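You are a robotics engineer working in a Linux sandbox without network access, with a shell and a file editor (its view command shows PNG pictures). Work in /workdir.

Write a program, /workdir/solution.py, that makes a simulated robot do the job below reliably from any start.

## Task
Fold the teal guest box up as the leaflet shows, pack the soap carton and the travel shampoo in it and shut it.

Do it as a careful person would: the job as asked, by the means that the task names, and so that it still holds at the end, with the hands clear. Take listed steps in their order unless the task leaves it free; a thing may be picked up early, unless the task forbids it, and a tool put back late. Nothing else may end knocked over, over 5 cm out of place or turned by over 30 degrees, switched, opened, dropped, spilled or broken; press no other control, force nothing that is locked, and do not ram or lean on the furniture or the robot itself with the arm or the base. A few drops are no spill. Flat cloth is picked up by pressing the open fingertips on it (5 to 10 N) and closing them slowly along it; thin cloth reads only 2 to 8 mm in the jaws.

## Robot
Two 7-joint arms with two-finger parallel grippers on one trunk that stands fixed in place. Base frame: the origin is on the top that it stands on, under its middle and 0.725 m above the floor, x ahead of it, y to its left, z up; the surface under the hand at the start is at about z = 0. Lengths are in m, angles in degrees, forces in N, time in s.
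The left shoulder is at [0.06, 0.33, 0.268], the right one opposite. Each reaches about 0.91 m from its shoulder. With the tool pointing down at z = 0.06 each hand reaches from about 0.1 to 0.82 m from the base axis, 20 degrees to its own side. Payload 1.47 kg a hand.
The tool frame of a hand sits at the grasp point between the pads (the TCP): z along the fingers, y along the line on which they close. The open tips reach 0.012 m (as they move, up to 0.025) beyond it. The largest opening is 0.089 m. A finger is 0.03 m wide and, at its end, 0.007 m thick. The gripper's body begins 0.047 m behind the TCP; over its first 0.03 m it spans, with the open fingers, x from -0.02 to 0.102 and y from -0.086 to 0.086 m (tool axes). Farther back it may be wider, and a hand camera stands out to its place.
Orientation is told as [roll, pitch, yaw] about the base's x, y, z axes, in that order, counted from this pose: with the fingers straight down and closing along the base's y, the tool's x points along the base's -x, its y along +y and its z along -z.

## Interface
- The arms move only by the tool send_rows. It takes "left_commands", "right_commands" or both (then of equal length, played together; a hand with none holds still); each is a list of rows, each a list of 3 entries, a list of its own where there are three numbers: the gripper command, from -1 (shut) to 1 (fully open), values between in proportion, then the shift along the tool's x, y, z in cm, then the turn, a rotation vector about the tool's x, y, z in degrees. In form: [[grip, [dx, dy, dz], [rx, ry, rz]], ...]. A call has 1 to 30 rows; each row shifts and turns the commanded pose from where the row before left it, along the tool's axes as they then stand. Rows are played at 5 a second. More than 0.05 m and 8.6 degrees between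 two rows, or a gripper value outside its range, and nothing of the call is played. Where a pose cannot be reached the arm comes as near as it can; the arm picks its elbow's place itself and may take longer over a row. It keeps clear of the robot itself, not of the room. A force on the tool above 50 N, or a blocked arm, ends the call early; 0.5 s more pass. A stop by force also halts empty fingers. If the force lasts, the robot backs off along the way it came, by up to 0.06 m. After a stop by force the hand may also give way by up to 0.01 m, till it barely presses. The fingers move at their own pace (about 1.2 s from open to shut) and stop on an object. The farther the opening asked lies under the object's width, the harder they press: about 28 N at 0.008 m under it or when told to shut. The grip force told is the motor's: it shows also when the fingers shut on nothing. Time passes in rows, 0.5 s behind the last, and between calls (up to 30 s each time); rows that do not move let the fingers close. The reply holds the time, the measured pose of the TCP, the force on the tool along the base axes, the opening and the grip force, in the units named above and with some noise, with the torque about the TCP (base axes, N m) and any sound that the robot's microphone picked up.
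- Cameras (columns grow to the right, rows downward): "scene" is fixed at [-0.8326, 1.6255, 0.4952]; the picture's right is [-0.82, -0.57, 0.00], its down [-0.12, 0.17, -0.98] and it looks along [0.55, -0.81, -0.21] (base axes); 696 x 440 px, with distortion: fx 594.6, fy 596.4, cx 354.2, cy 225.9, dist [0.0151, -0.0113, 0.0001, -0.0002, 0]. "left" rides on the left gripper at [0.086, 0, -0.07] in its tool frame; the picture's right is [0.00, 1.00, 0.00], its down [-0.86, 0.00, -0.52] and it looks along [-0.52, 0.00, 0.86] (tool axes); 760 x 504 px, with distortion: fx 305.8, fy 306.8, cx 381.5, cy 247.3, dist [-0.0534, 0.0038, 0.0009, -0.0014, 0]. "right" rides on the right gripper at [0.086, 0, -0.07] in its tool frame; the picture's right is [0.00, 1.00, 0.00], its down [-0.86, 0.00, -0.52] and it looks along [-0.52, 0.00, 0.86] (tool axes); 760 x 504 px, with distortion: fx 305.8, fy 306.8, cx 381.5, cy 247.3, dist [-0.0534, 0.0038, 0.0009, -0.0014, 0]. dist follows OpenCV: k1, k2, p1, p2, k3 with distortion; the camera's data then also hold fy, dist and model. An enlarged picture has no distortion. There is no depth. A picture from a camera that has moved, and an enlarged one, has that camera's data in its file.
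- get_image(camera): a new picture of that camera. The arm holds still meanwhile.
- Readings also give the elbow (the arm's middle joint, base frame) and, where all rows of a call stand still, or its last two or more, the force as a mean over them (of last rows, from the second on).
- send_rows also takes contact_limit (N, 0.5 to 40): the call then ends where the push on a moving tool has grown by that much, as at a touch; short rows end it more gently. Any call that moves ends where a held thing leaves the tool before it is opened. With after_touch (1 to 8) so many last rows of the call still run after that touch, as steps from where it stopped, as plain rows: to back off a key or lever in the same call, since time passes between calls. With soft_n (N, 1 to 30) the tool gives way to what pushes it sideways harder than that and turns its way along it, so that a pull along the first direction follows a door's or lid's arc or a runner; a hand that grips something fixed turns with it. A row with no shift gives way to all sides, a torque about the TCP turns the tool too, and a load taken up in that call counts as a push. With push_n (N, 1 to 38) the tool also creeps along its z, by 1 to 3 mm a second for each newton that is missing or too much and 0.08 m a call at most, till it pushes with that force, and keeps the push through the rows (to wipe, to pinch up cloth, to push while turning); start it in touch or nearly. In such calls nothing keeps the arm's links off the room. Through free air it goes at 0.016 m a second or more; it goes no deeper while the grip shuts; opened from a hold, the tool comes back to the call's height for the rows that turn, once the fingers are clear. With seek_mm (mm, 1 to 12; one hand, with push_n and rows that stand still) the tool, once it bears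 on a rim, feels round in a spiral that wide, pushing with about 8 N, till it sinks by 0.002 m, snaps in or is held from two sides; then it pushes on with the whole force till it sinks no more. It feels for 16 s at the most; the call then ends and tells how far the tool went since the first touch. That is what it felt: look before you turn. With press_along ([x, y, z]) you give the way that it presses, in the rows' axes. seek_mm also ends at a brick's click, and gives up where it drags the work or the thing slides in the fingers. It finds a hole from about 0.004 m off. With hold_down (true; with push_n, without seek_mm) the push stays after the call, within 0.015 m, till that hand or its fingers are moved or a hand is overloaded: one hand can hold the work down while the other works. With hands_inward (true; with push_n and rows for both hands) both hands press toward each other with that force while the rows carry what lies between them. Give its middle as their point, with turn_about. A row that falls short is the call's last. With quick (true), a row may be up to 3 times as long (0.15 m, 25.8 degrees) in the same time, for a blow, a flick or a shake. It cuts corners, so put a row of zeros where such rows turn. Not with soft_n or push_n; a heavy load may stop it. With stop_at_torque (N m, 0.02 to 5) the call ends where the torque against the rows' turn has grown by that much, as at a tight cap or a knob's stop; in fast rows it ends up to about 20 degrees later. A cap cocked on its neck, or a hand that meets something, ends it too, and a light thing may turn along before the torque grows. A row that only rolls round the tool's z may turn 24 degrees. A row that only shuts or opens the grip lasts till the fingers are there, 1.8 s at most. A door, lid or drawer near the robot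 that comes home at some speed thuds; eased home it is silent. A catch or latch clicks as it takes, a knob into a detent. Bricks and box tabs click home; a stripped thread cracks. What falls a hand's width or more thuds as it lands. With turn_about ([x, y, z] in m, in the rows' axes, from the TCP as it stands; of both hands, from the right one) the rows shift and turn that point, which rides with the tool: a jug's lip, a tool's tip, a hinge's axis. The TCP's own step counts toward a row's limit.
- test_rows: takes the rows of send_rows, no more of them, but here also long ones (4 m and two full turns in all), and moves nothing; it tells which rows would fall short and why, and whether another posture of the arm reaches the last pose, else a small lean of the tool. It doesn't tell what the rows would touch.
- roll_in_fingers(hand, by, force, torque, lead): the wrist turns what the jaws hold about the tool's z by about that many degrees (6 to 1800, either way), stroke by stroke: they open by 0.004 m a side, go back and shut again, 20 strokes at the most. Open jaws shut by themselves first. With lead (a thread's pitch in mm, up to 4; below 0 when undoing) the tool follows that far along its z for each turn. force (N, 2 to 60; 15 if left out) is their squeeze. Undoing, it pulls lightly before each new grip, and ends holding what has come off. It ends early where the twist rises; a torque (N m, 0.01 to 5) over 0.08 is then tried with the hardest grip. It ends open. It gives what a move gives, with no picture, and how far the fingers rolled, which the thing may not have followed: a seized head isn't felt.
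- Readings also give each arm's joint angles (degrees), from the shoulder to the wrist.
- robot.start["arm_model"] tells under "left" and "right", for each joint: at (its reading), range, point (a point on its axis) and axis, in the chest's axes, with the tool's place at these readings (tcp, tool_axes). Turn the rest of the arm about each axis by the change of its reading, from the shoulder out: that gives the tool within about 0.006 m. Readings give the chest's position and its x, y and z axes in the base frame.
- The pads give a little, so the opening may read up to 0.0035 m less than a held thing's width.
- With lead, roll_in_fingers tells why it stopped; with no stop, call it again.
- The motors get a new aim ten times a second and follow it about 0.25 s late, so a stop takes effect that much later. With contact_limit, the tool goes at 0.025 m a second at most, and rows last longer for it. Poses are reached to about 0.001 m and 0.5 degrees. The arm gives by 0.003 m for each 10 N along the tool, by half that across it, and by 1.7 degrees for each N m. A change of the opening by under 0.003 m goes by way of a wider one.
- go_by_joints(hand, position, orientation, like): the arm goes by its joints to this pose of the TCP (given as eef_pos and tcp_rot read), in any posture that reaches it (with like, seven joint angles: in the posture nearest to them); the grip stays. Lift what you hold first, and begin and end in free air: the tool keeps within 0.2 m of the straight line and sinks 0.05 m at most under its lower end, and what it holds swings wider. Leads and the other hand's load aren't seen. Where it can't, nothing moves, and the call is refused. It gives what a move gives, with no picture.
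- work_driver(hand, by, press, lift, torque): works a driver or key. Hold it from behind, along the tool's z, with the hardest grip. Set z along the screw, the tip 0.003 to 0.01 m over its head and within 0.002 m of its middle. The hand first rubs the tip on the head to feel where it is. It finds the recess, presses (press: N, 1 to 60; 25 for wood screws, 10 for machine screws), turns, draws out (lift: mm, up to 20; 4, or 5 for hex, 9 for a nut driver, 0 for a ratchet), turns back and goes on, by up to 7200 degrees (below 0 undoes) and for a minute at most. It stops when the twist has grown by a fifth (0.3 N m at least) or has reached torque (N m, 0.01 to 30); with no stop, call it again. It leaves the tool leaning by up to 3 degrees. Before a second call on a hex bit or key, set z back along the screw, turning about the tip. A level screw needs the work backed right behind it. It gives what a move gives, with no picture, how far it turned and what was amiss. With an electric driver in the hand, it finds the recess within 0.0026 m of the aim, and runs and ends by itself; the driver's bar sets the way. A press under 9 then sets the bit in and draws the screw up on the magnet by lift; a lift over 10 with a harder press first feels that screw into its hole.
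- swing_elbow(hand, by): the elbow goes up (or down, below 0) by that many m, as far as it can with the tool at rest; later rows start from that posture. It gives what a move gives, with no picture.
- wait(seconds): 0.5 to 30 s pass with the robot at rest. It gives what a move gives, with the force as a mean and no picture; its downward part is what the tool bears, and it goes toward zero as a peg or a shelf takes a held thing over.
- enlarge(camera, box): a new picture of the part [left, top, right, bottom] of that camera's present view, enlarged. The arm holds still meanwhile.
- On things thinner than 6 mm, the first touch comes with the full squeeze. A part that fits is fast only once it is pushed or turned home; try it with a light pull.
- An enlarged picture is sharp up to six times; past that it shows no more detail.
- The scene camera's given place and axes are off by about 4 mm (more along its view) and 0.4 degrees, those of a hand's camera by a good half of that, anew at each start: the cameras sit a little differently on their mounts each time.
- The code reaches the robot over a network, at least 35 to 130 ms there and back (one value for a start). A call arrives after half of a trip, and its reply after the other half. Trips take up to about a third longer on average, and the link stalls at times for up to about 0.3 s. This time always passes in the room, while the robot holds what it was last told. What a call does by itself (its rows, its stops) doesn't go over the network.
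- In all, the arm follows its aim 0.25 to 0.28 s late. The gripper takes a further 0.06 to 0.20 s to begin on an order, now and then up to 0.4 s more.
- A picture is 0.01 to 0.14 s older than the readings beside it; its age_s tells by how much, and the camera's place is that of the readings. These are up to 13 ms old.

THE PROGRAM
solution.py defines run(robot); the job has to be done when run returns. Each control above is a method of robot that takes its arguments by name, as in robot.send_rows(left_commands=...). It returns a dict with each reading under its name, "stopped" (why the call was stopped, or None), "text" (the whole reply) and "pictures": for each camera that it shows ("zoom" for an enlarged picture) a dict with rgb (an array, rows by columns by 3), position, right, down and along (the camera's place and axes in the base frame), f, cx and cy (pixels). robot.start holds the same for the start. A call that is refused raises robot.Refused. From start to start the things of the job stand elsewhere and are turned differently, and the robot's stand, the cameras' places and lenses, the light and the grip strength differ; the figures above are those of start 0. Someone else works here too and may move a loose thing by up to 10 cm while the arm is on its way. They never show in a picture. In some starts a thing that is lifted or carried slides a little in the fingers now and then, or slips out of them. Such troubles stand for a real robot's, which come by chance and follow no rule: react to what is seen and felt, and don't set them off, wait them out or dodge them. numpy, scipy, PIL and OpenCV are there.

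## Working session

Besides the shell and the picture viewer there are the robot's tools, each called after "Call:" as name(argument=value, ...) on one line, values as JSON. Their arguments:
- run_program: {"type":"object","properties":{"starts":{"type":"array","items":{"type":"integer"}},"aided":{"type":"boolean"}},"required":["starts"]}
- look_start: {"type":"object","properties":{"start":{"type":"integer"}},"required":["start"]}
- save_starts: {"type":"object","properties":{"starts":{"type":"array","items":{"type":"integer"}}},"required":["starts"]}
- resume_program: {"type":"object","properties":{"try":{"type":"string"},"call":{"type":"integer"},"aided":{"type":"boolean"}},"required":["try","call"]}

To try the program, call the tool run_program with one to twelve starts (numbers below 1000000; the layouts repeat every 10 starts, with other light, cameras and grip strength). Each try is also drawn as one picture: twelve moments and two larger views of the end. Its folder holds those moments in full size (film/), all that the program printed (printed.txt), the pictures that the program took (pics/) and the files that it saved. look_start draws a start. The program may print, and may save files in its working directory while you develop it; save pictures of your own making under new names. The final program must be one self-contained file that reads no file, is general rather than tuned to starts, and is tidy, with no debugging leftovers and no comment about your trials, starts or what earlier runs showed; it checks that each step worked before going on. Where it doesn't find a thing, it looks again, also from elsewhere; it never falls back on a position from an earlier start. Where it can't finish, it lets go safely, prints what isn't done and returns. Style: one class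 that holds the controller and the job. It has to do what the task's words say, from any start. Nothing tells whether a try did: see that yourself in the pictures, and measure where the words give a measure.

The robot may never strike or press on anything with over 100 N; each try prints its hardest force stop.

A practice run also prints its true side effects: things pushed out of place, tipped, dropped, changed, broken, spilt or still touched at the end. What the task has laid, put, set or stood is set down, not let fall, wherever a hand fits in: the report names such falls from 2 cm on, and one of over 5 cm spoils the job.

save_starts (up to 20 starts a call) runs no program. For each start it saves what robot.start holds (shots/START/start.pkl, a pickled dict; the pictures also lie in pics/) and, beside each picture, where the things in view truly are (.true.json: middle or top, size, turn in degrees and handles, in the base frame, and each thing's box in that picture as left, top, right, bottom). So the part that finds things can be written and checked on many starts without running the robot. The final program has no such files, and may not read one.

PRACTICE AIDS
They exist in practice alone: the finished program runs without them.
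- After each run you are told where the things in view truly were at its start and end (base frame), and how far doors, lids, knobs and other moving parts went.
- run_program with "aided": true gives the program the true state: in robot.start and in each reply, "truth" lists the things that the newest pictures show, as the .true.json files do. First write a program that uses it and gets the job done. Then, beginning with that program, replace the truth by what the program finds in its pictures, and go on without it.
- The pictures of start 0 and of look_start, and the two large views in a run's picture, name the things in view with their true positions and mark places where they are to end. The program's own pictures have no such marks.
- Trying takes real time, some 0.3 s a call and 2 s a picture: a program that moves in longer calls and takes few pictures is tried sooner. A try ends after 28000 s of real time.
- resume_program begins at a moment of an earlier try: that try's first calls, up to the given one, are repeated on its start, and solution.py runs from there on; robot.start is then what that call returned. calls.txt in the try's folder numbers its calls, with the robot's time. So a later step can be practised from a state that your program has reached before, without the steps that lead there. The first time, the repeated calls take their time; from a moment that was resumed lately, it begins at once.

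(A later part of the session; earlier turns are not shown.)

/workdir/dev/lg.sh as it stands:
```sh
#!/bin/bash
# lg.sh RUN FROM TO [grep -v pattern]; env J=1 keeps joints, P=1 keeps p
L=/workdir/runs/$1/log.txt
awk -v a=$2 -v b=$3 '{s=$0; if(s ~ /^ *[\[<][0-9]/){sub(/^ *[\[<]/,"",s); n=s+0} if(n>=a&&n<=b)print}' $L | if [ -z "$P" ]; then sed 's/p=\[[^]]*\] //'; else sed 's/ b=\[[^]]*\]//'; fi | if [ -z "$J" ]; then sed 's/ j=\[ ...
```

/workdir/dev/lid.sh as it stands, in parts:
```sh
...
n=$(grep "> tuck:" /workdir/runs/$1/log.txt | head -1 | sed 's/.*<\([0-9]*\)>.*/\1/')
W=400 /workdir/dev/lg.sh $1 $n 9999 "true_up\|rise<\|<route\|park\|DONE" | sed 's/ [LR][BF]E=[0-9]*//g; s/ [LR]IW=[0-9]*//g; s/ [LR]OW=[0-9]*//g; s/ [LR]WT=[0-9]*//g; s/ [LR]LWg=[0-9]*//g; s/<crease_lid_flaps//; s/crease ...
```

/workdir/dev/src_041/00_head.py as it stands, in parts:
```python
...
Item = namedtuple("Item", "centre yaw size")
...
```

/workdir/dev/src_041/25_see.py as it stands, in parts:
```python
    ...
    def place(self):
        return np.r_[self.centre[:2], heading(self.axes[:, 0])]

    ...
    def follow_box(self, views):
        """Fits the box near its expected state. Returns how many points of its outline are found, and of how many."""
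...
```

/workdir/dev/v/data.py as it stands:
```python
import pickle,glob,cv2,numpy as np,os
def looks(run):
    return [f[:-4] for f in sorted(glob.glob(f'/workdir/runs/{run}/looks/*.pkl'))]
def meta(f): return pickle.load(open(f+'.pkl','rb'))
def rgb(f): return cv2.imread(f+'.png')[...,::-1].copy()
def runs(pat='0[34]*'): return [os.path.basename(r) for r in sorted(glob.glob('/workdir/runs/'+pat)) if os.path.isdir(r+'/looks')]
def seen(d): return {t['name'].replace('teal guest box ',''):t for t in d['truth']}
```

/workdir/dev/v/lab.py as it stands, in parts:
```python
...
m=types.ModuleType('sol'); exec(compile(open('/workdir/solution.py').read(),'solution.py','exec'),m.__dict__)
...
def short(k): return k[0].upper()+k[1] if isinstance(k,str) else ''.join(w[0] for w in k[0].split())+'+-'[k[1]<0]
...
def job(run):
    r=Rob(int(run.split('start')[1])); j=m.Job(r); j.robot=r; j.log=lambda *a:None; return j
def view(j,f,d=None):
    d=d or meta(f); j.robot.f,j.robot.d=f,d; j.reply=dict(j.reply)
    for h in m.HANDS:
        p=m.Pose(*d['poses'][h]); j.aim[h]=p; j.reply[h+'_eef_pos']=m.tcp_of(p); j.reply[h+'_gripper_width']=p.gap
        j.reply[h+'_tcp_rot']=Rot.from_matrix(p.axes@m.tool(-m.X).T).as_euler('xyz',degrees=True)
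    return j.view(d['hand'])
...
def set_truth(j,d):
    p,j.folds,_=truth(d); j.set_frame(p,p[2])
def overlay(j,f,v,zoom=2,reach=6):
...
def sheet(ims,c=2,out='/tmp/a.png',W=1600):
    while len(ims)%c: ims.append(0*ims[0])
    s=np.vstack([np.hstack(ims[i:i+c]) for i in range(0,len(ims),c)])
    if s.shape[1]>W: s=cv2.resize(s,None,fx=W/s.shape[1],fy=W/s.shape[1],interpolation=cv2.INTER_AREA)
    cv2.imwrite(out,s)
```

```bash
cd /workdir; W=170 dev/lg.sh 041_start117 240 275 "survey<\|travel<survey\|true_up"; echo; W=170 dev/lg.sh 041_start108 352 385 "travel<survey\|true_up"
```

```text
240 roll_side<lock_side<lock_walls l b=[83. 0.2 12.] e=[-0.2 0.5 0.]/0 F=[-0.7,-1.3,0.2] w=20.8 
241 roll_side<lock_side<lock_walls l b=[89. 0.8 11.9] e=[-0.8 0.7 -0.1]/0 F=[-1.0,0.3,-0.5] w=6.5 row 7 (left hand): the held thing left the tool
242 roll_side<lock_side<lock_walls l b=[89. 0.2 12.6] e=[-0.2 0.8 0.6]/0 F=[1.1,1.3,-0.3] w=6.4 O=[-2 -2 2] 
243 roll_side<lock_side<lock_walls l b=[87.8 0.2 21.7] e=[-0.2 0.4 -0.3]/0 F=[1.2,2.9,-0.3] w=6.7 O=[-2 -2 0] 
244 roll_side<lock_side<lock_walls l b=[87.7 -0.8 11.8] e=[0.8 0.2 1.8]/0 F=[-1.0,2.2,3.4] w=6.4 O=[-2 -3 0] 
 <245> pulled: box=[0.293,-0.006,0.001] yaw=90.0 tilt=0 BW=89 LBE=90 LFE=88 LIW=17 LOW=22 LWT=46 RBE=90 RFE=90 RIW=106 ROW=90 RWT=74
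246 set_gap<let_go<roll_side l b=[87.4 -0.7 10.5] e=[0.7 -0.1 0.5]/0 F=[0.4,0.9,0.0] w=30.3 
247 let_go<roll_side<lock_side l b=[87.5 0.6 69.8] e=[-0.6 -0. -0.2]/0 F=[-0.2,0.2,-0.3] w=30.3 
 <248> lock_side: box=[0.294,-0.005,0.001] yaw=90.0 tilt=0 BW=89 LBE=90 LFE=88 LIW=17 LOW=22 LWT=46 RBE=90 RFE=90 RIW=105 ROW=90 RWT=74
 (248) ok 44/58(56) err 0.6 2.8 -0.1 be--8 r++16 i+-15 
249 rise<travel<press_rim l b=[87.3 -3.4 80.6] e=[-0. -0. 0.6]/0 F=[0.9,0.0,0.4] w=30.3 
250 travel<press_rim<lock_side l b=[87.6 -0. 68.4] e=[0. -0.4 0.4]/0 F=[-0.7,1.0,0.0] w=60.3 
251 press_rim<lock_side<lock_walls l b=[86.7 -1. 59.2] e=[1. -1.4 6.2]/0 F=[-4.2,1.3,17.5] w=61.9 
 <252> pressed: box=[0.294,-0.005,0.001] yaw=90.0 tilt=0 BW=89 LBE=90 LFE=88 LIW=17 LOW=22 LWT=46 RBE=90 RFE=91 RIW=92 ROW=90 RWT=87
 <252> MISHAP the tabs of a side wall did not click home
253 set_gap<hands_off r b=[-89.1 30.5 27.6] e=[-0.1 -0.2 -0.2]/0 F=[0.0,-0.6,-0.5] w=35.4 O=[-4 2 18] 
254 rise<hands_off l b=[87.9 0.3 84.3] e=[-1.3 1.3 -139.6]/0 F=[-0.5,0.7,0.0] w=58.8 row 3 (left hand): the held thing left the tool
255 rise<hands_off l b=[87.5 0.7 223.7] e=[-1.7 0.9 -0.2]/0 F=[-0.5,-0.4,-0.2] w=59.6 
257 rise<hands_off r b=[-89.5 31.3 222.7] e=[-0.9 -0.7 -1.3]/0 F=[0.3,-0.6,0.1] w=35.4 
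 <261> survey: box=[0.294,-0.005,0.001] yaw=90.0 tilt=0 LBE=85 LFE=88 LIW=17 LWT=45 L=-38 RFE=90 RIW=92 ROW=90 RWT=87
 <262> survey: box=[0.294,-0.005,0.001] yaw=90.0 tilt=0 LBE=85 LFE=88 LIW=17 LWT=45 L=-38 RFE=90 RIW=92 ROW=90 RWT=87
 <route left [0.001]
 <266> survey: box=[0.294,-0.005,0.001] yaw=90.0 tilt=0 LBE=85 LFE=88 LIW=17 LWT=45 L=-38 RFE=90 RIW=92 ROW=90 RWT=87
 <267> survey: box=[0.294,-0.005,0.001] yaw=90.0 tilt=0 LBE=85 LFE=88 LIW=17 LWT=45 L=-38 RFE=90 RIW=92 ROW=90 RWT=87
 <find_box [np.float64(0.84),np.float64(0.84)]
 (267) survey err -0.2 -0.4 0.2 fe+-5 r+-16 i+-6 soap:[0 -1] shampoo:[1 0] 
268 travel<hold_down<pin_for r b=[-51.8 0.3 89.2] e=[-0.3 -0.4 -0.8]/0 F=[-0.2,0.2,-1.3] w=0.3 
269 hold_down<pin_for<crease_rim r b=[-50.7 -0.1 6.1] e=[0. 0.7 -1.9]/0 F=[0.2,0.4,-0.3] w=0.3 
270 touch_down<hold_down<pin_for r b=[-50.7 -0.2 1.8] e=[0.2 0.7 4.8]/0 F=[0.0,0.1,-0.3] w=0.3 row 4 (right hand): touch
271 press_on<hold_down<pin_for r b=[-50.7 -0.3 1.6] e=[0.3 0.7 3.5]/0 F=[-1.1,-0.8,8.5] w=0.3 
272 press_on<hold_down<pin_for r b=[-50.7 -0.4 1.4] e=[0.4 0.7 3.3]/0 F=[-4.8,-4.0,18.4] w=0.3 
273 travel<crease_rim<mend l b=[88.5 0.5 78.8] e=[-0.5 0.3 0.9]/0 F=[-0.3,0.7,0.2] w=88.8 O=[-4 -3 18] 
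274 crease_rim<mend<lock_walls l b=[93.2 0.5 78.5] e=[-0.5 -0.1 0.6]/0 F=[0.1,-0.5,-0.1] w=0.0 O=[-5 -5 20] 
275 set_gap<grip_card<crease_rim l b=[93.2 0.5 78.5] e=[-0.5 -0.1 0.6]/0 F=[0.1,0.8,0.0] w=0.0 O=[-4 -4 18] 
 <275> MISHAP the fingers missed the card

352 roll_side<lock_side<lock_walls l b=[76. -0.4 66.] e=[0.4 0.2 -0.3]/0 F=[0.0,1.5,-0.9] w=48.2 O=[-3 -2 14] 
 <353> outer up: box=[0.289,-0.008,0.001] yaw=92.0 tilt=0 BW=89 LBE=90 LFE=91 LIW=92 LOW=90 LWT=87 RBE=89 RFE=89 RIW=16 ROW=88 RWT=44
354 roll_side<lock_side<lock_walls l b=[79.4 -0.4 33.3] e=[0.4 -3.1 21.3]/1 F=[0.0,0.7,0.9] w=25.5 O=[2 -2 5] row 21 (left hand): the held thing left the tool
355 roll_side<lock_side<lock_walls l b=[81.9 0.1 13.2] e=[-0.1 -0.6 1.2]/0 F=[0.5,-0.5,0.9] w=20.4 O=[0 0 3] 
356 roll_side<lock_side<lock_walls l b=[87.3 -0. 12.8] e=[0. -1. 0.8]/0 F=[0.2,0.6,-0.7] w=6.3 row 7 (left hand): the held thing left the tool
357 roll_side<lock_side<lock_walls l b=[87.7 -0.7 12.6] e=[0.7 -0.5 0.6]/0 F=[-1.3,0.3,4.3] w=6.3 
358 roll_side<lock_side<lock_walls l b=[89. -0.8 22.1] e=[0.8 0.3 0.1]/0 F=[-0.2,-0.6,0.4] w=6.3 
359 roll_side<lock_side<lock_walls l b=[88.6 -0.8 10.] e=[0.8 -0.2 0.]/0 F=[0.1,-2.2,-1.5] w=8.0 O=[-2 0 3] heard: click,click
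 <360> pulled: box=[0.29,-0.009,0.001] yaw=91.0 tilt=0 BW=89 FW=84 LBE=90 LFE=90 LIW=92 LOW=90 LWT=87 RBE=90 RFE=90 RIW=93 ROW=90 RWT=88
361 set_gap<let_go<roll_side l b=[89. -0.1 10.1] e=[0.1 0.2 0.1]/0 F=[-0.3,0.1,0.4] w=30.5 
362 let_go<roll_side<lock_side l b=[88.9 0.8 71.] e=[-0.8 0.1 1.]/0 F=[-0.6,0.4,0.0] w=30.5 
 <363> lock_side: box=[0.289,-0.009,0.001] yaw=91.0 tilt=0 LBE=90 LFE=90 LIW=92 LOW=90 LWT=87 RBE=90 RFE=90 RIW=93 ROW=90 RWT=87
 (363) REJ 27/50(49) err 0.4 3.0 0.1 
 <363> MISHAP the box does not look as it should
364 rise<hands_off l b=[89. 0.3 222.8] e=[0.5 0.1 -0.6]/0 F=[0.6,-0.2,0.3] w=30.5 
365 rise<hands_off r b=[-85.7 -1.4 223.2] e=[-0.3 0.7 -0.2]/0 F=[0.6,0.5,-0.4] w=60.1 
 <368> survey: box=[0.289,-0.009,0.001] yaw=91.0 tilt=0 LBE=90 LFE=90 LIW=92 LOW=90 LWT=87 L=-42 RFE=90 RIW=93 ROW=90 RWT=87
 <369> survey: box=[0.289,-0.009,0.001] yaw=91.0 tilt=0 LBE=90 LFE=90 LIW=92 LOW=90 LWT=87 L=-42 RFE=90 RIW=93 ROW=90 RWT=87
 <route left [0.001]
 <373> survey: box=[0.289,-0.009,0.001] yaw=91.0 tilt=0 LBE=90 LFE=90 LIW=92 LOW=90 LWT=87 L=-42 RFE=90 RIW=93 ROW=90 RWT=87
 <374> survey: box=[0.289,-0.009,0.001] yaw=91.0 tilt=0 LBE=90 LFE=90 LIW=92 LOW=90 LWT=87 L=-42 RFE=90 RIW=93 ROW=90 RWT=87
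 <find_box [np.float64(0.88),np.float64(0.85)]
 (374) survey err -0.5 0.2 -0.3 r+-22 i+-7 soap:[0 -1] shampoo:[6 4] 
375 travel<press_rim<crease_rim r b=[-88.5 1.1 66.7] e=[-1.1 -0.5 -1.3]/0 F=[0.5,0.1,0.1] w=59.7 
376 press_rim<crease_rim<mend r b=[-86.8 -0.9 59.] e=[0.9 1.2 6.]/0 F=[-2.8,-4.0,16.9] w=62.1 
 <377> pressed: box=[0.289,-0.009,0.001] yaw=91.0 tilt=0 BW=89 FW=84 LBE=90 LFE=91 LIW=92 LOW=90 LWT=88 L=-42 RIW=93 ROW=90 RWT=87
 <route left [0.001]
378 by_joints<travel<crease_rim l b=[86.3 0.2 152.6] e=[-0.2 -0.4 -0.3]/0 F=[-0.2,0.5,-0.4] w=89.0 O=[-3 -4 17] 
379 travel<crease_rim<mend l b=[86.2 1.4 79.1] e=[-1.4 -0.6 1.2]/0 F=[-1.3,-0.4,0.8] w=89.0 O=[-3 -4 17] 
380 crease_rim<mend<lock_walls l b=[93.2 -0.3 78.9] e=[0.3 0.3 1.]/0 F=[-0.3,0.0,0.2] w=0.0 O=[-4 -3 17] 
381 set_gap<grip_card<crease_rim l b=[93.2 -0.3 78.9] e=[0.3 0.3 1.]/0 F=[-0.3,-1.1,0.1] w=0.0 O=[-2 -2 17] 
 <381> MISHAP the fingers missed the card
382 rise<hands_off l b=[92.6 0.4 213.2] e=[-0.7 -0.6 -0.8]/0 F=[0.7,-0.3,1.3] w=0.0 O=[-3 -3 17] CROWD0=0.005 
383 rise<hands_off r b=[-85.3 -3.4 91.5] e=[2.3 1.2 -122.5]/1 F=[2.0,2.4,4.5] w=60.0 row 3 (right hand): the held thing left the tool
384 rise<hands_off r b=[-89.2 1.3 211.1] e=[-2.3 -2.7 -2.9]/0 F=[0.7,-0.7,0.5] w=60.0 
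```

```bash
cd /workdir; for s in 100 102 104 105 106 107 108 127; do echo "-- $s"; grep -E "press_rim|pressed:|pulled:|click" runs/041_start$s/log.txt | grep -v "travel<" | head -12 | sed 's/p=\[[^]]*\] //; s/ j=\[[^]]*\]//; s/<lock_walls//; s/box=.*tilt=//; s/ [LR][BF]E=[0-9]*//g' | cut -c1-150 | grep -v -E "^ +<.*pressed: [0-9] (L=|$)" ; done
```

```text
-- 100
   <310> pulled: 0 BW=89 LIW=15 LOW=25 LWT=49 RIW=101 ROW=90 RWT=79
[317 533s] press_rim<lock_side l b=[86.4 -0.9 59.3] e=[ 0.9 -1.6  6.3]/0 F=[-4.0, 3.2, 16.2] w=61.0  heard: click, click
   <318> pressed: 0 BW=89 LIW=15 LOW=25 LWT=49 RIW=92 ROW=90 RWT=87
[329 561s] roll_side<lock_side r b=[-87.9  -0.8  11.6] e=[ 0.8 -0.8  1.6]/0 F=[0.1, -1.7, 5.2] w=6.4 O=[-1  0 14]  heard: click, click
   <330> pulled: 0 BW=88 LIW=93 LOW=90 LWT=88 RIW=92 ROW=90 RWT=88
[336 572s] press_rim<lock_side r b=[-87.7  -0.5  59.2] e=[0.5 0.3 6.2]/0 F=[-3.9, -2.5, 16.5] w=61.5 O=[-2  0 12] 
   <337> pressed: 0 LIW=92 LOW=90 LWT=88 RIW=92 ROW=90 RWT=88
   <454> pressed: 0 BW=86 FW=87 LIW=92 LLWg=91 LWT=87 L=95 RIW=92 RLWg=91 ROW=90 RWT=87 TF=84
-- 102
   <265> pulled: 0 BW=90 LIW=12 LOW=24 LWT=51 RIW=94 ROW=90 RWT=86
[272 459s] press_rim<lock_side l b=[85.7 -0.5 59. ] e=[ 0.6 -2.3  6. ]/0 F=[-5.2, 1.2, 15.1] w=62.2  heard: click, click
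   <273> pressed: 0 BW=90 LIW=12 LOW=24 LWT=51 RIW=91 ROW=90 RWT=88
[287 489s] roll_side<lock_side r b=[-87.2  -0.6  11.6] e=[ 0.6 -1.8  1.6]/0 F=[-1.3, 1.1, -0.7] w=6.2 O=[0 2 2] row 5 (right hand): the held thing lef
   <289> pulled: 0 BW=89 LIW=93 LOW=90 LWT=88 RIW=91 ROW=90 RWT=89
[295 499s] press_rim<lock_side r b=[-87.4  -0.3  58.8] e=[0.3 0.6 5.8]/1 F=[-4.4, -4.1, 17.8] w=62.8 O=[-1 -1  2] 
   <296> pressed: 0 LIW=91 LOW=90 LWT=89 RIW=91 ROW=90 RWT=89
   <427> pressed: 0 BW=88 FW=88 LIW=91 LLWg=90 LWT=88 L=94 RIW=91 RLWg=90 RWT=88 TF=85
-- 104
   <296> pulled: 0 BW=89 LIW=13 LOW=25 LWT=49 RIW=102 ROW=90 RWT=78
[302 476s] press_rim<lock_side l b=[86.3 -1.4 59.5] e=[ 1.4 -1.7  6.5]/0 F=[-2.8, 1.0, 12.9] w=61.0  heard: click, click
   <303> pressed: 0 BW=89 LIW=13 LOW=25 LWT=49 RIW=92 ROW=90 RWT=87
[315 504s] roll_side<lock_side r b=[-86.1  -0.8  11.5] e=[0.8 1.  1.5]/0 F=[1.9, 0.9, 3.5] w=6.3 O=[-1  0  3]  heard: click, click
   <316> pulled: 0 BW=89 LIW=92 LOW=90 LWT=88 RIW=92 ROW=90 RWT=88
[322 514s] press_rim<lock_side r b=[-86.1  -0.9  58.9] e=[0.9 1.9 5.9]/1 F=[-4.1, -1.7, 15.1] w=62.6 
   <323> pressed: 0 LIW=92 LOW=90 LWT=88 RIW=92 ROW=90 RWT=88
   <462> pressed: 0 BW=88 FW=87 LIW=92 LLWg=91 LWT=87 L=94 RIW=92 RLWg=90 RWT=87 TF=85
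-- 105
   <346> pulled: 0 BW=89 LIW=106 LOW=90 LWT=75 RIW=14 ROW=27 RWT=48
[352 560s] press_rim<lock_side r b=[-86.8  -2.6  59.3] e=[2.6 1.2 6.3]/0 F=[-4.5, -0.3, 13.9] w=61.6  heard: click, click
   <353> pressed: 0 BW=89 LIW=92 LOW=90 LWT=87 RIW=14 ROW=27 RWT=48
[366 588s] roll_side<lock_side l b=[87.5 -3.1 15.8] e=[ 3.1 -1.4  5.8]/0 F=[-2.8, 8.2, 25.6] w=6.4  heard: click, click
   <367> pulled: 0 BW=88 LIW=92 LOW=90 LWT=87 RIW=92 ROW=90 RWT=88
[374 599s] press_rim<lock_side l b=[86.8 -1.8 59.3] e=[ 1.8 -1.2  6.3]/0 F=[-3.0, 0.5, 14.7] w=61.5 
   <375> pressed: 0 LIW=92 LOW=90 LWT=87 RIW=92 ROW=90 RWT=87
   <516> pressed: 0 BW=88 FW=88 LIW=92 LLWg=90 LWT=87 L=94 RIW=92 RLWg=90 RWT=87 TF=85
-- 106
   <270> pulled: 0 BW=89 LIW=94 LOW=90 LWT=86 RIW=15 ROW=24 RWT=47
[276 470s] press_rim<lock_side r b=[-87.2   0.2  59.3] e=[-0.3  0.8  6.3]/0 F=[-3.9, -4.2, 16.5] w=61.0  heard: click, click
   <277> pressed: 0 BW=89 LIW=91 LOW=90 LWT=88 RIW=15 ROW=24 RWT=47
   <290> pulled: 0 BW=88 LIW=91 LOW=90 LWT=88 RIW=94 ROW=90 RWT=86
[296 509s] press_rim<lock_side l b=[86.1 -1.4 58.7] e=[ 1.5 -1.8  5.7]/0 F=[-0.8, 0.3, 10.8] w=61.6  heard: click, click
   <297> pressed: 0 LIW=91 LOW=90 LWT=88 RIW=90 ROW=90 RWT=90
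   <424> pressed: 0 BW=88 FW=88 LIW=91 LLWg=91 LWT=88 L=94 RIW=90 RLWg=91 RWT=89 TF=85
-- 107
   <246> pulled: 0 BW=89 LIW=15 LOW=24 LWT=49 RIW=102 ROW=90 RWT=79
[252 438s] press_rim<lock_side l b=[85.8 -0.8 59.4] e=[ 0.8 -2.2  6.4]/0 F=[-4.2, 3.0, 17.6] w=61.6  heard: click, click
   <253> pressed: 0 BW=89 LIW=15 LOW=24 LWT=49 RIW=92 ROW=90 RWT=87
[266 466s] roll_side<lock_side r b=[-86.8  -1.4  13.1] e=[1.5 1.5 3.1]/0 F=[-0.2, -0.1, 5.9] w=6.6  heard: click, click
   <267> pulled: 0 BW=88 LIW=92 LOW=90 LWT=88 RIW=92 ROW=90 RWT=88
[274 477s] press_rim<lock_side r b=[-87.3  -0.5  59.5] e=[0.5 0.6 6.5]/0 F=[-3.8, -5.4, 16.1] w=61.2 
   <275> pressed: 0 LIW=90 LOW=91 LWT=89 RIW=92 ROW=90 RWT=87
   <429> pressed: 0 BW=88 FW=88 LIW=90 LLWg=91 LWT=89 L=94 RIW=92 RLWg=89 RWT=87 TF=85
-- 108
   <338> pulled: 0 BW=89 LIW=103 LOW=90 LWT=77 RIW=14 ROW=26 RWT=49
[344 572s] press_rim<lock_side r b=[-87.   -0.9  59.3] e=[0.9 1.  6.3]/0 F=[-3.8, -1.8, 15.5] w=62.6  heard: click, click
   <345> pressed: 0 BW=89 LIW=92 LOW=90 LWT=87 RIW=14 ROW=26 RWT=49
[359 603s] roll_side<lock_side l b=[88.6 -0.8 10. ] e=[ 0.8 -0.2  0. ]/0 F=[0.1, -2.2, -1.5] w=8.0 O=[-2  0  3]  heard: click, click
   <360> pulled: 0 BW=89 FW=84 LIW=92 LOW=90 LWT=87 RIW=93 ROW=90 RWT=88
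[376 626s] press_rim<crease_rim<mend r b=[-86.8  -0.9  59. ] e=[0.9 1.2 6. ]/0 F=[-2.8, -4.0, 16.9] w=62.1 
   <377> pressed: 0 BW=89 FW=84 LIW=92 LOW=90 LWT=88 L=-42 RIW=93 ROW=90 RWT=87
[397 660s] press_rim<crease_rim<mend r b=[-86.5  -1.3  59.4] e=[1.2 1.5 6.4]/0 F=[-1.4, -2.7, 15.9] w=61.6 
   <398> pressed: 0 BW=88 FW=84 LIW=92 LOW=90 LWT=88 L=-42 RIW=93 ROW=90 RWT=87
[418 694s] press_rim<crease_rim<mend r b=[-86.4  -0.8  59. ] e=[0.8 1.6 6. ]/0 F=[-5.5, -2.4, 15.0] w=61.7 
   <419> pressed: 0 BW=88 FW=84 LIW=92 LOW=90 LWT=88 L=-42 RIW=93 ROW=90 RWT=87
[439 727s] press_rim<crease_rim<mend r b=[-86.5  -1.3  59.3] e=[1.3 1.5 6.3]/0 F=[-3.8, -3.4, 14.7] w=61.6 
-- 127
   <246> pulled: 0 BW=89 LIW=17 LOW=26 LWT=47 RIW=104 ROW=90 RWT=77
[253 449s] press_rim<lock_side l b=[87.2 -1.2 59.2] e=[ 1.1 -0.9  6.2]/0 F=[-2.9, 1.0, 15.1] w=61.6  heard: click, click
   <254> pressed: 0 BW=89 LIW=17 LOW=26 LWT=47 RIW=92 ROW=90 RWT=87
   <267> pulled: 0 BW=88 LIW=94 LOW=90 LWT=87 RIW=92 ROW=90 RWT=88
[273 487s] press_rim<lock_side r b=[-86.3  -1.1  58.9] e=[1.2 1.7 5.9]/0 F=[-4.8, -4.8, 19.5] w=62.4 O=[-1  0 13]  heard: click, click
   <274> pressed: 0 LIW=90 LOW=90 LWT=89 RIW=92 ROW=90 RWT=88
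   <398> pressed: 0 BW=88 FW=87 LIW=91 LLWg=90 LOW=90 LWT=89 L=94 RIW=92 RLWg=92 RWT=87 TF=85
```

```bash
cd /workdir/dev; cat > v/ov2.py <<'EOF'
import sys; sys.path[:0]=['/workdir/dev/v']
from lab import *
# ov2.py RUN_start:n[:t|e] ...   fitted (default), t = truth, e = expected
def load(run,n):
    j=job(run); f=f'/workdir/runs/{run}/looks/{int(n):03d}'; d=meta(f)
    j.centre,j.axes,j.folds,j.last_seen,j.mounts,j.locked=d['centre'],d['axes'],dict(d['folds']),dict(d['last_seen']),d['mounts'],d['locked']
    j.items={k:m.Item(*v) for k,v in d['items'].items()}
    return j,f,d,view(j,f,d)
if __name__=='__main__':
    ims=[]
    for a in sys.argv[1:]:
        run,n,*k=a.split(':'); j,f,d,v=load(run,n)
        if k==['t']: set_truth(j,d)
        elif not k: print(a,j.follow_box([v]),j.place()*[1000,1000,1],{short(k):round(x) for k,x in j.folds.items() if abs(x)>2})
        ims.append(overlay(j,f,v))
    sheet(ims,c=1 if len(ims)==1 else 2,W=1520)
EOF
python3 v/ov2.py 041_start108:363 041_start108:363:t; for s in 100 102 107 127; do grep -h -E "^   \([0-9]+\) (ok|REJ|survey)" ../runs/041_start$s/log.txt | sed "s/{.*//; s/ err//; s/ ok//" | tr -s ' ' | tr '\n' '|' | cut -c1-2300; echo; done
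```

```text
041_start108:363 (np.int64(27), 50) [286.0251  -8.6414  91.0908] {'Fr': 77, 'Ba': 92, 'Li': -40, 'fe+': 90, 'be+': 90, 'o+': 91, 'r+': 90, 'i+': 90, 'fe-': 90, 'be-': 90, 'o-': 90, 'r-': 90, 'i-': 90}
 (12) survey 0.5 -0.8 0.7 soap:[-3 3] shampoo:[1 0] | (30) REJ 0/0(0) 0.5 -0.8 0.7 | (32) 178/192(194) 0.3 -0.9 0.7 | (38) 171/186(178) -0.3 0.3 0.2 | (42) 136/164(165) -1.0 0.7 0.1 | (62) 126/153(155) -0.8 0.2 0.2 | (74) 160/171(169) -0.6 -0.7 0.3 | (81) 139/157(157) 1.8 -0.0 0.6 | (83) 182/193(194) 0.2 0.1 0.5 | (111) 113/118(122) 0.2 -0.2 0.5 | (123) 98/101(101) 1.7 0.6 0.6 | (130) 106/113(113) 0.6 -0.3 0.1 | (135) 149/168(165) 0.4 -0.8 0.2 | (147) 146/163(161) 1.1 -0.4 0.4 | (153) 136/157(158) 0.0 -0.1 -0.0 | (169) 121/140(141) -1.1 -0.7 0.2 | (171) 127/135(133) 0.5 -0.0 0.3 | (184) 131/138(142) 0.8 -0.5 0.3 | (186) 106/110(110) 0.7 -1.4 0.4 | (206) 71/76(89) 0.5 -0.4 0.5 | (217) 115/135(139) 0.3 -0.1 -0.2 | (221) 142/150(152) 1.4 0.9 0.0 | (242) 137/145(143) 1.8 0.4 0.5 | (244) 98/103(102) 1.0 -0.5 0.3 | (266) 64/67(81) 1.1 0.6 0.3 | (279) 102/124(129) 1.2 -0.6 0.3 r-+51 | (285) 123/132(129) 0.7 -0.4 0.2 | (292) 120/160(162) 1.4 -0.0 0.2 | (313) 48/55(52) 0.3 1.6 0.2 be--6 r++11 i+-11 | (333) 32/53(57) -0.4 1.4 0.1 | (340) 82/101(100) -0.0 0.3 -0.0 | (356) 52/77(79) 0.6 2.2 0.3 | (362) 52/74(76) 0.4 3.3 0.2 | (378) 48/75(75) 0.3 3.0 0.3 | (383) 44/68(69) 0.8 3.0 0.3 | (390) 96/111(112) 0.2 3.3 0.3 | (402) 69/77(75) 1.1 0.3 0.3 | (407) 88/112(113) 1.1 -1.0 0.2 | (418) 67/78(75) 0.1 -1.0 -0.2 | (421) 27/36(43) 0.2 3.1 0.4 | (435) 58/59(59) 1.1 -0.6 -0.1 | (439) 65/70(71) 0.4 -0.1 0.1 | (445) 77/80(83) -0.4 -0.7 0.3 | (457) 77/80(84) -0.2 0.0 0.0 |

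 (14) survey 0.5 1.2 0.3 soap:[0 0] shampoo:[-1 -2] | (33) REJ 0/0(0) 0.5 1.2 0.3 | (37) 171/183(185) 0.2 1.3 0.2 | (58) 128/138(139) 0.4 0.6 0.3 | (69) 150/164(160) 0.6 0.9 0.3 | (76) 175/191(186) 0.2 1.3 0.3 | (80) 169/190(187) 1.1 0.4 0.5 | (92) 145/161(168) 1.6 0.2 0.6 | (97) 145/165(159) -0.3 0.3 0.4 | (113) 124/142(140) 0.1 0.4 -0.4 | (116) 138/143(142) 0.2 0.6 -0.4 | (136) 133/141(148) -0.2 0.7 -0.3 | (138) 110/116(115) 0.0 0.0 -0.2 | (160) 73/80(91) -0.7 0.3 0.1 i++5 | (171) 118/134(135) -0.7 0.8 -0.5 i++5 | (175) 140/149(149) 1.8 0.6 0.8 i++5 | (197) 133/146(145) 1.4 0.8 0.5 i++5 | (199) 98/107(107) 0.6 0.8 0.4 i++5 | (223) 62/69(83) 1.7 1.3 -0.2 i++5 | (236) 108/135(135) 0.4 0.5 0.5 r--6 i-+6 i++5 | (242) 116/125(127) -0.0 1.0 0.3 r--7 i-+5 | (248) 118/130(138) 1.5 -0.1 0.3 r--7 i-+6 | (268) 45/52(51) 0.9 -0.2 0.1 be--8 r--7 i-+6 | (292) 32/52(55) 0.8 0.2 0.0 | (299) 78/100(100) 0.6 0.8 -0.3 | (317) 44/69(70) 1.2 -0.1 -0.0 | (323) 43/68(68) 1.2 -0.2 -0.0 | (343) 67/77(78) 0.2 0.5 -0.2 | (357) 58/81(81) 0.5 0.3 -0.2 | (362) 52/75(75) 0.9 0.2 -0.2 | (366) 98/111(112) 0.8 0.9 -0.1 | (377) 70/81(79) 2.0 0.7 -0.2 | (382) 87/108(108) 2.2 0.2 -0.2 | (392) 70/84(78) -0.2 0.5 0.3 | (395) 23/37(41) 0.6 3.1 0.0 | (409) 56/57(57) 1.6 -0.9 -0.3 | (413) 61/69(74) 1.1 -0.1 -0.1 | (419) 59/62(74) 0.7 -0.3 -0.0 | (431) 74/78(75) 0.8 -0.1 0.4 |

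 (10) survey -0.1 -0.0 -0.6 soap:[-2 -1] shampoo:[ 1 -2] | (26) REJ 0/0(0) -0.1 -0.0 -0.6 | (29) 182/192(193) 0.4 -0.6 -0.6 | (50) 138/142(144) 0.2 -0.5 -0.5 | (58) 104/108(108) 0.5 -1.0 -0.4 | (65) 106/110(110) 0.3 -0.9 -0.0 | (70) 156/178(178) -0.3 0.2 -0.2 | (81) 133/155(154) -0.3 -0.2 -0.1 | (86) 151/162(167) -0.5 -0.8 -0.2 | (98) 130/143(141) -0.4 -0.9 -0.2 | (100) 129/134(134) -0.5 -0.2 -0.3 | (122) 131/135(135) -0.8 0.3 -0.0 | (124) 103/108(109) -0.3 0.3 -0.0 | (148) 92/99(86) -0.1 -0.1 0.2 | (159) 115/125(125) -0.4 0.0 -0.5 r+-5 i++6 | (163) 123/133(133) -0.7 0.2 -0.5 r+-5 i++6 | (183) 122/135(142) -0.3 -0.1 0.1 r+-5 i++6 | (185) 103/110(111) -0.2 -0.4 0.1 r+-5 i++6 | (206) 68/76(76) 0.5 0.5 -0.1 r+-5 i++6 | (217) 113/135(138) -0.7 -1.0 -0.1 r+-5 i++6 | (223) 120/129(127) -0.4 -1.2 -0.2 r+-5 i++6 | (229) 118/158(158) -1.5 0.5 -0.6 r+-5 i++5 | (249) 45/52(50) 0.4 1.8 -0.1 be--7 r++11 i+-10 | (270) 34/56(56) -1.6 2.2 -0.5 | (278) 82/101(101) -1.2 0.7 -0.5 | (294) 44/69(70) -1.8 1.3 -0.3 | (300) 45/70(70) -1.7 2.3 -0.4 | (327) survey -0.8 -0.7 -0.3 soap:[-3 -2] shampoo:[ 0 -2] | (348) REJ 0/0(0) -0.8 -0.7 -0.3 | (360) 51/76(76) -0.2 -0.9 -0.3 | (365) 50/73(73) -0.3 -0.2 -0.2 | (369) 96/115(115) -0.5 0.2 -0.2 | (378) 68/78(79) 0.2 -0.6 -0.5 | (382) 87/107(107) -0.2 -0.5 -0.5 | (393) 67/75(76) -1.3 -0.3 0.0 w++5 | (397) 24/38(41) 0.2 1.6 -0.1 | (411) 57/58(58) -0.7 -0.4 -0.7 | (415) 59/68(72) -1.1 0.6 -0.4 | (421) 51/55(66) -0.4 0.1 -0.2 | (433) 74/78(75) -0.9 1.3 0.3 |

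 (10) survey -0.3 0.2 -0.7 soap:[-3 -2] shampoo:[ 1 -2] | (26) REJ 0/0(0) -0.3 0.2 -0.7 | (28) 188/199(198) 0.2 -0.6 -0.7 | (51) 142/145(146) 0.3 0.0 -0.7 | (61) 104/110(107) -0.4 -1.4 -0.6 | (69) 105/109(110) 0.5 -1.3 -0.2 | (73) 164/183(184) -0.1 0.0 -0.2 | (87) 148/170(169) -0.9 0.2 -0.2 | (92) 151/164(164) -1.0 -0.7 -0.5 | (105) 128/145(142) -0.7 -0.6 -0.8 | (108) 148/159(160) -1.3 -0.1 -0.7 | (127) 141/153(156) -2.1 0.4 -0.8 | (129) 110/118(117) -1.1 0.4 -0.7 | (150) 72/82(96) -3.2 1.0 -0.9 | (161) 120/133(132) -1.0 -0.1 -0.1 | (165) 123/138(138) -1.1 0.0 -0.1 | (184) 121/132(130) -1.4 0.1 -0.4 | (186) 98/105(105) -1.5 -0.4 -0.4 | (208) 64/71(84) -0.6 -0.4 0.3 i-+5 | (220) 108/130(131) -0.2 -0.9 -0.3 | (225) 104/116(118) -1.6 -1.0 -0.4 | (230) 121/163(163) -1.7 -0.5 -0.8 | (249) 43/51(51) -0.6 2.6 -0.3 be--8 r++14 i+-13 | (270) 31/52(55) -1.9 3.6 -0.8 | (277) 74/96(97) -1.7 0.6 -0.5 | (293) 47/75(74) -2.0 1.3 -0.3 | (299) 44/69(69) -1.8 1.3 -0.2 | (321) REJ 0/0(0) -1.8 1.3 -0.2 | (333) 57/81(76) -0.7 1.9 -0.3 | (338) 47/71(75) -0.9 2.8 -0.1 | (342) 95/117(117) -1.1 1.8 -0.3 | (351) 66/80(74) -1.5 1.0 0.3 | (354) 85/109(112) -1.8 0.6 0.1 | (364) 69/78(79) -1.4 0.2 -0.6 | (367) 24/38(40) 0.1 2.2 -0.5 | (381) 56/57(57) -0.9 0.4 -0.7 | (384) 65/73(70) -0.6 1.4 -0.7 | (390) 56/61(62) -0.2 1.5 -0.6 | (402) 86/88(84) -1.0 1.8 -0.2 |
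```

View /tmp/a.png

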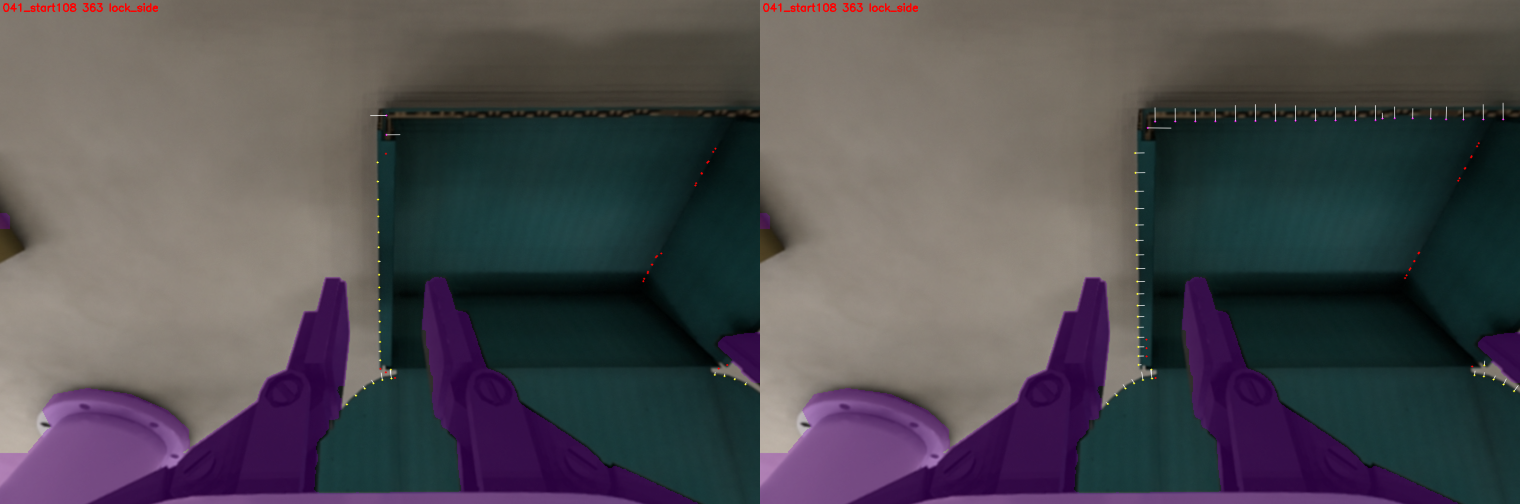

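```bash
cd /workdir; for s in 100 102 104 105 106 107 127; do grep -E "^   <[0-9]+> (put_in_box|release|overview|lock_walls|lock_side)" runs/041_start$s/log.txt | grep -o -E " (FW|BW|L)=-?[0-9]+" | tr -d '\n'; echo; done; echo; P=1 W=190 dev/lg.sh 041_start109 0 400 | grep -E "MISHAP|<pick|<item|<carry|DONE|check_box|\([0-9]+\)" | sed 's/box=.*tilt=[0-9]*//' | sed -n '1,75p' | cut -c1-130 | grep -v "^ <[0-9]*> check_box"
```

```text
 BW=89 BW=88 FW=84 L=-40 BW=88 FW=84 L=-40 BW=88 FW=84 L=-40 BW=88 FW=84 L=-40 BW=88 FW=84 L=-40
 BW=90 BW=89 FW=85 L=-38 BW=89 FW=85 L=-38 BW=89 FW=85 L=-38 BW=89 FW=85 L=-38 BW=89 FW=85 L=-38 BW=89 FW=85 L=-38
 BW=89 L=-40 BW=88 FW=84 L=-40 BW=88 FW=84 L=-40 BW=88 FW=84 L=-40 BW=88 FW=84 L=-40 BW=88 FW=84 L=-40
 BW=88 BW=88 FW=84 L=-41 BW=88 FW=84 L=-41 BW=88 FW=84 L=-41 BW=88 FW=84 L=-41 BW=88 FW=84 L=-41 BW=88 FW=84 L=-41
 BW=89 BW=88 FW=84 L=-39 BW=88 FW=84 L=-39 BW=88 FW=84 L=-39 BW=88 FW=84 L=-39 BW=88 FW=84 L=-39 BW=88 FW=84 L=-39
 BW=88 BW=88 FW=84 L=-39 BW=88 FW=84 L=-39 BW=88 FW=84 L=-39 BW=88 FW=84 L=-39 BW=88 FW=84 L=-39 BW=88 FW=84 L=-39
 BW=89 BW=88 FW=84 L=-40 BW=88 FW=84 L=-40 BW=88 FW=84 L=-40 BW=88 FW=84 L=-40 BW=88 FW=84 L=-40 BW=88 FW=84 L=-40

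 <item shampoo [0.01 0.611 127.849] 0.042 merit 155 area 171
 <item shampoo [-0.04 0.672 129.111] 0.022 merit 0 area 0
 <item soap [0.03 -0.116 272.372] 0.052 merit 11689 area 12114
 <item soap [0.045 -0.117 273.037] 0.024 merit 9742 area 12716
 (12) survey err 0.4 -0.5 -0.5 soap:[-1 1] {'shampoo'}
 <item shampoo [0.008 0.611 126.799] 0.042 merit 251 area 273
 <item shampoo [0.016 0.617 134.007] 0.022 merit -11 area 25
 (16) survey err 0.4 -0.5 -0.5 soap:[-1 1] {'shampoo'}
 <item shampoo [0.009 0.612 127.004] 0.042 merit 398 area 434
 <item shampoo [-0.041 0.685 133.856] 0.022 merit -16 area 28
 (20) survey err 0.4 -0.5 -0.5 soap:[-1 1] shampoo:[2 1] 
 <20> DONE find the box,the soap and the shampoo
 <pick soap left 1 0
26 travel<pick<move_away l p=[0.028 -0.115 0.091] e=[-1.4 0.5 0.3]/0 F=[0.3,0.5,-0.1] w=78.2 
 <27> check_item<pick: 
 <item soap [0.031 -0.118 272.512] 0.052 merit 12029 area 12163
 <item soap [0.03 -0.12 292.875] 0.024 merit 7537 area 8478
 <item soap [0.031 -0.118 272.489] 0.052 merit 12059 area 12127
30 set_gap<pick<move_away l p=[0.03 -0.117 0.011] e=[-0.4 0.5 0.3]/0 F=[0.8,0.6,0.1] w=52.2 
 (38) ok 169/191(193) err -1.0 1.1 -0.5 {'soap'}
 <item soap [0.278 0.402 90.104] 0.052 merit 10519 area 10551
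 <item soap [0.28 0.409 113.959] 0.024 merit 6714 area 7426
 <item soap [0.278 0.402 90.135] 0.052 merit 10519 area 10551
 <38> DONE clear the work place
 (41) ok 180/201(200) err -0.1 2.3 -0.4 
 (46) ok 177/202(208) err 0.3 0.7 -0.4 
 (48) ok 198/226(225) err -0.6 1.2 -0.4 
 (53) ok 169/204(194) err -1.0 1.0 0.0 
 (55) ok 174/212(207) err -0.7 2.2 0.1 
 (61) ok 181/214(212) err -1.1 1.3 0.1 
 (64) ok 143/177(176) err -0.0 2.0 -0.0 
 (84) ok 106/128(128) err -0.3 1.3 0.1 
 <84> DONE crease the front wall
85 rise<carry<step l p=[0.196 0.108 0.073] e=[0.7 -0.8 -6.9]/0 F=[0.5,-0.1,0.1] w=0.0 
87 rise<carry<step r p=[0.319 0.019 0.08] e=[0.2 -0.9 -0.1]/0 F=[0.1,-0.5,-0.3] w=0.2 
 <carry left 0.0079 7
92 travel<pinch<carry l p=[0.219 -0.003 0.087] e=[-1.3 -0.7 -1.1]/0 F=[0.4,-0.4,0.1] w=59.5 
 (93) ok 93/97(100) err -0.1 -0.6 0.1 
94 pinch<carry<step l p=[0.212 0.001 0.029] e=[-1.6 -1.2 0.4]/0 F=[0.5,0.0,0.3] w=59.5 
97 let_go<carry<step l p=[0.322 -0.029 0.029] e=[0.1 0.7 0.6]/0 F=[-1.0,2.5,4.1] w=1.9 
98 set_gap<let_go<carry l p=[0.322 -0.03 0.028] e=[0. 0.3 -0.4]/0 F=[0.2,0.2,0.4] w=50.2 
99 let_go<carry<step l p=[0.329 -0.029 0.09] e=[0.4 0.6 1.9]/0 F=[0.0,-0.4,0.1] w=50.2 
 (100) ok 106/110(113) err 0.2 -0.5 -0.5 
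 (104) ok 167/188(189) err 1.2 0.8 -0.4 
 (117) ok 142/162(162) err 0.9 0.9 -0.6 
 (122) ok 144/160(162) err -0.5 0.4 -0.7 
 (138) ok 126/142(142) err -1.9 -0.2 -0.1 
 <138> DONE crease the front ears
 (140) ok 133/148(146) err -1.9 0.6 -0.0 
 (162) ok 128/142(145) err -1.5 1.6 -0.8 
 (164) ok 97/113(113) err -1.0 1.6 -0.8 
 (184) ok 101/114(95) err -0.6 1.0 -0.5 r++5 
 (186) ok 99/113(114) err -0.7 1.0 -0.5 r++5 
 (199) ok 101/115(106) err -0.5 0.9 -0.2 
 (201) ok 102/116(116) err -0.4 1.0 -0.4 
 (213) ok 67/113(107) err 14.2 -5.7 3.0 FR+9 be++6 i++18 
214 rise<carry<step l p=[0.29 0.261 0.08] e=[0.6 -0.5 -0.3]/0 F=[-0.2,0.9,0.0] w=0.1 O=[-2 -4 17] 
215 rise<carry<step r p=[0.287 -0.022 0.074] e=[-0.4 0.5 -5.8]/0 F=[0.4,-0.6,-0.4] w=0.2 
 <carry left -0.02155588189050891 4
220 travel<pinch<carry l p=[0.35 0.102 0.088] e=[-0.7 -1.6 -1.4]/0 F=[-0.9,0.5,-0.1] w=59.6 
 (221) ok 108/132(122) err -1.1 0.8 -0.2 i++18 
 <221> MISHAP the box is not where it was
 (232) survey err -0.8 1.4 -0.1 soap:[4 231] shampoo:[2 1] 
```

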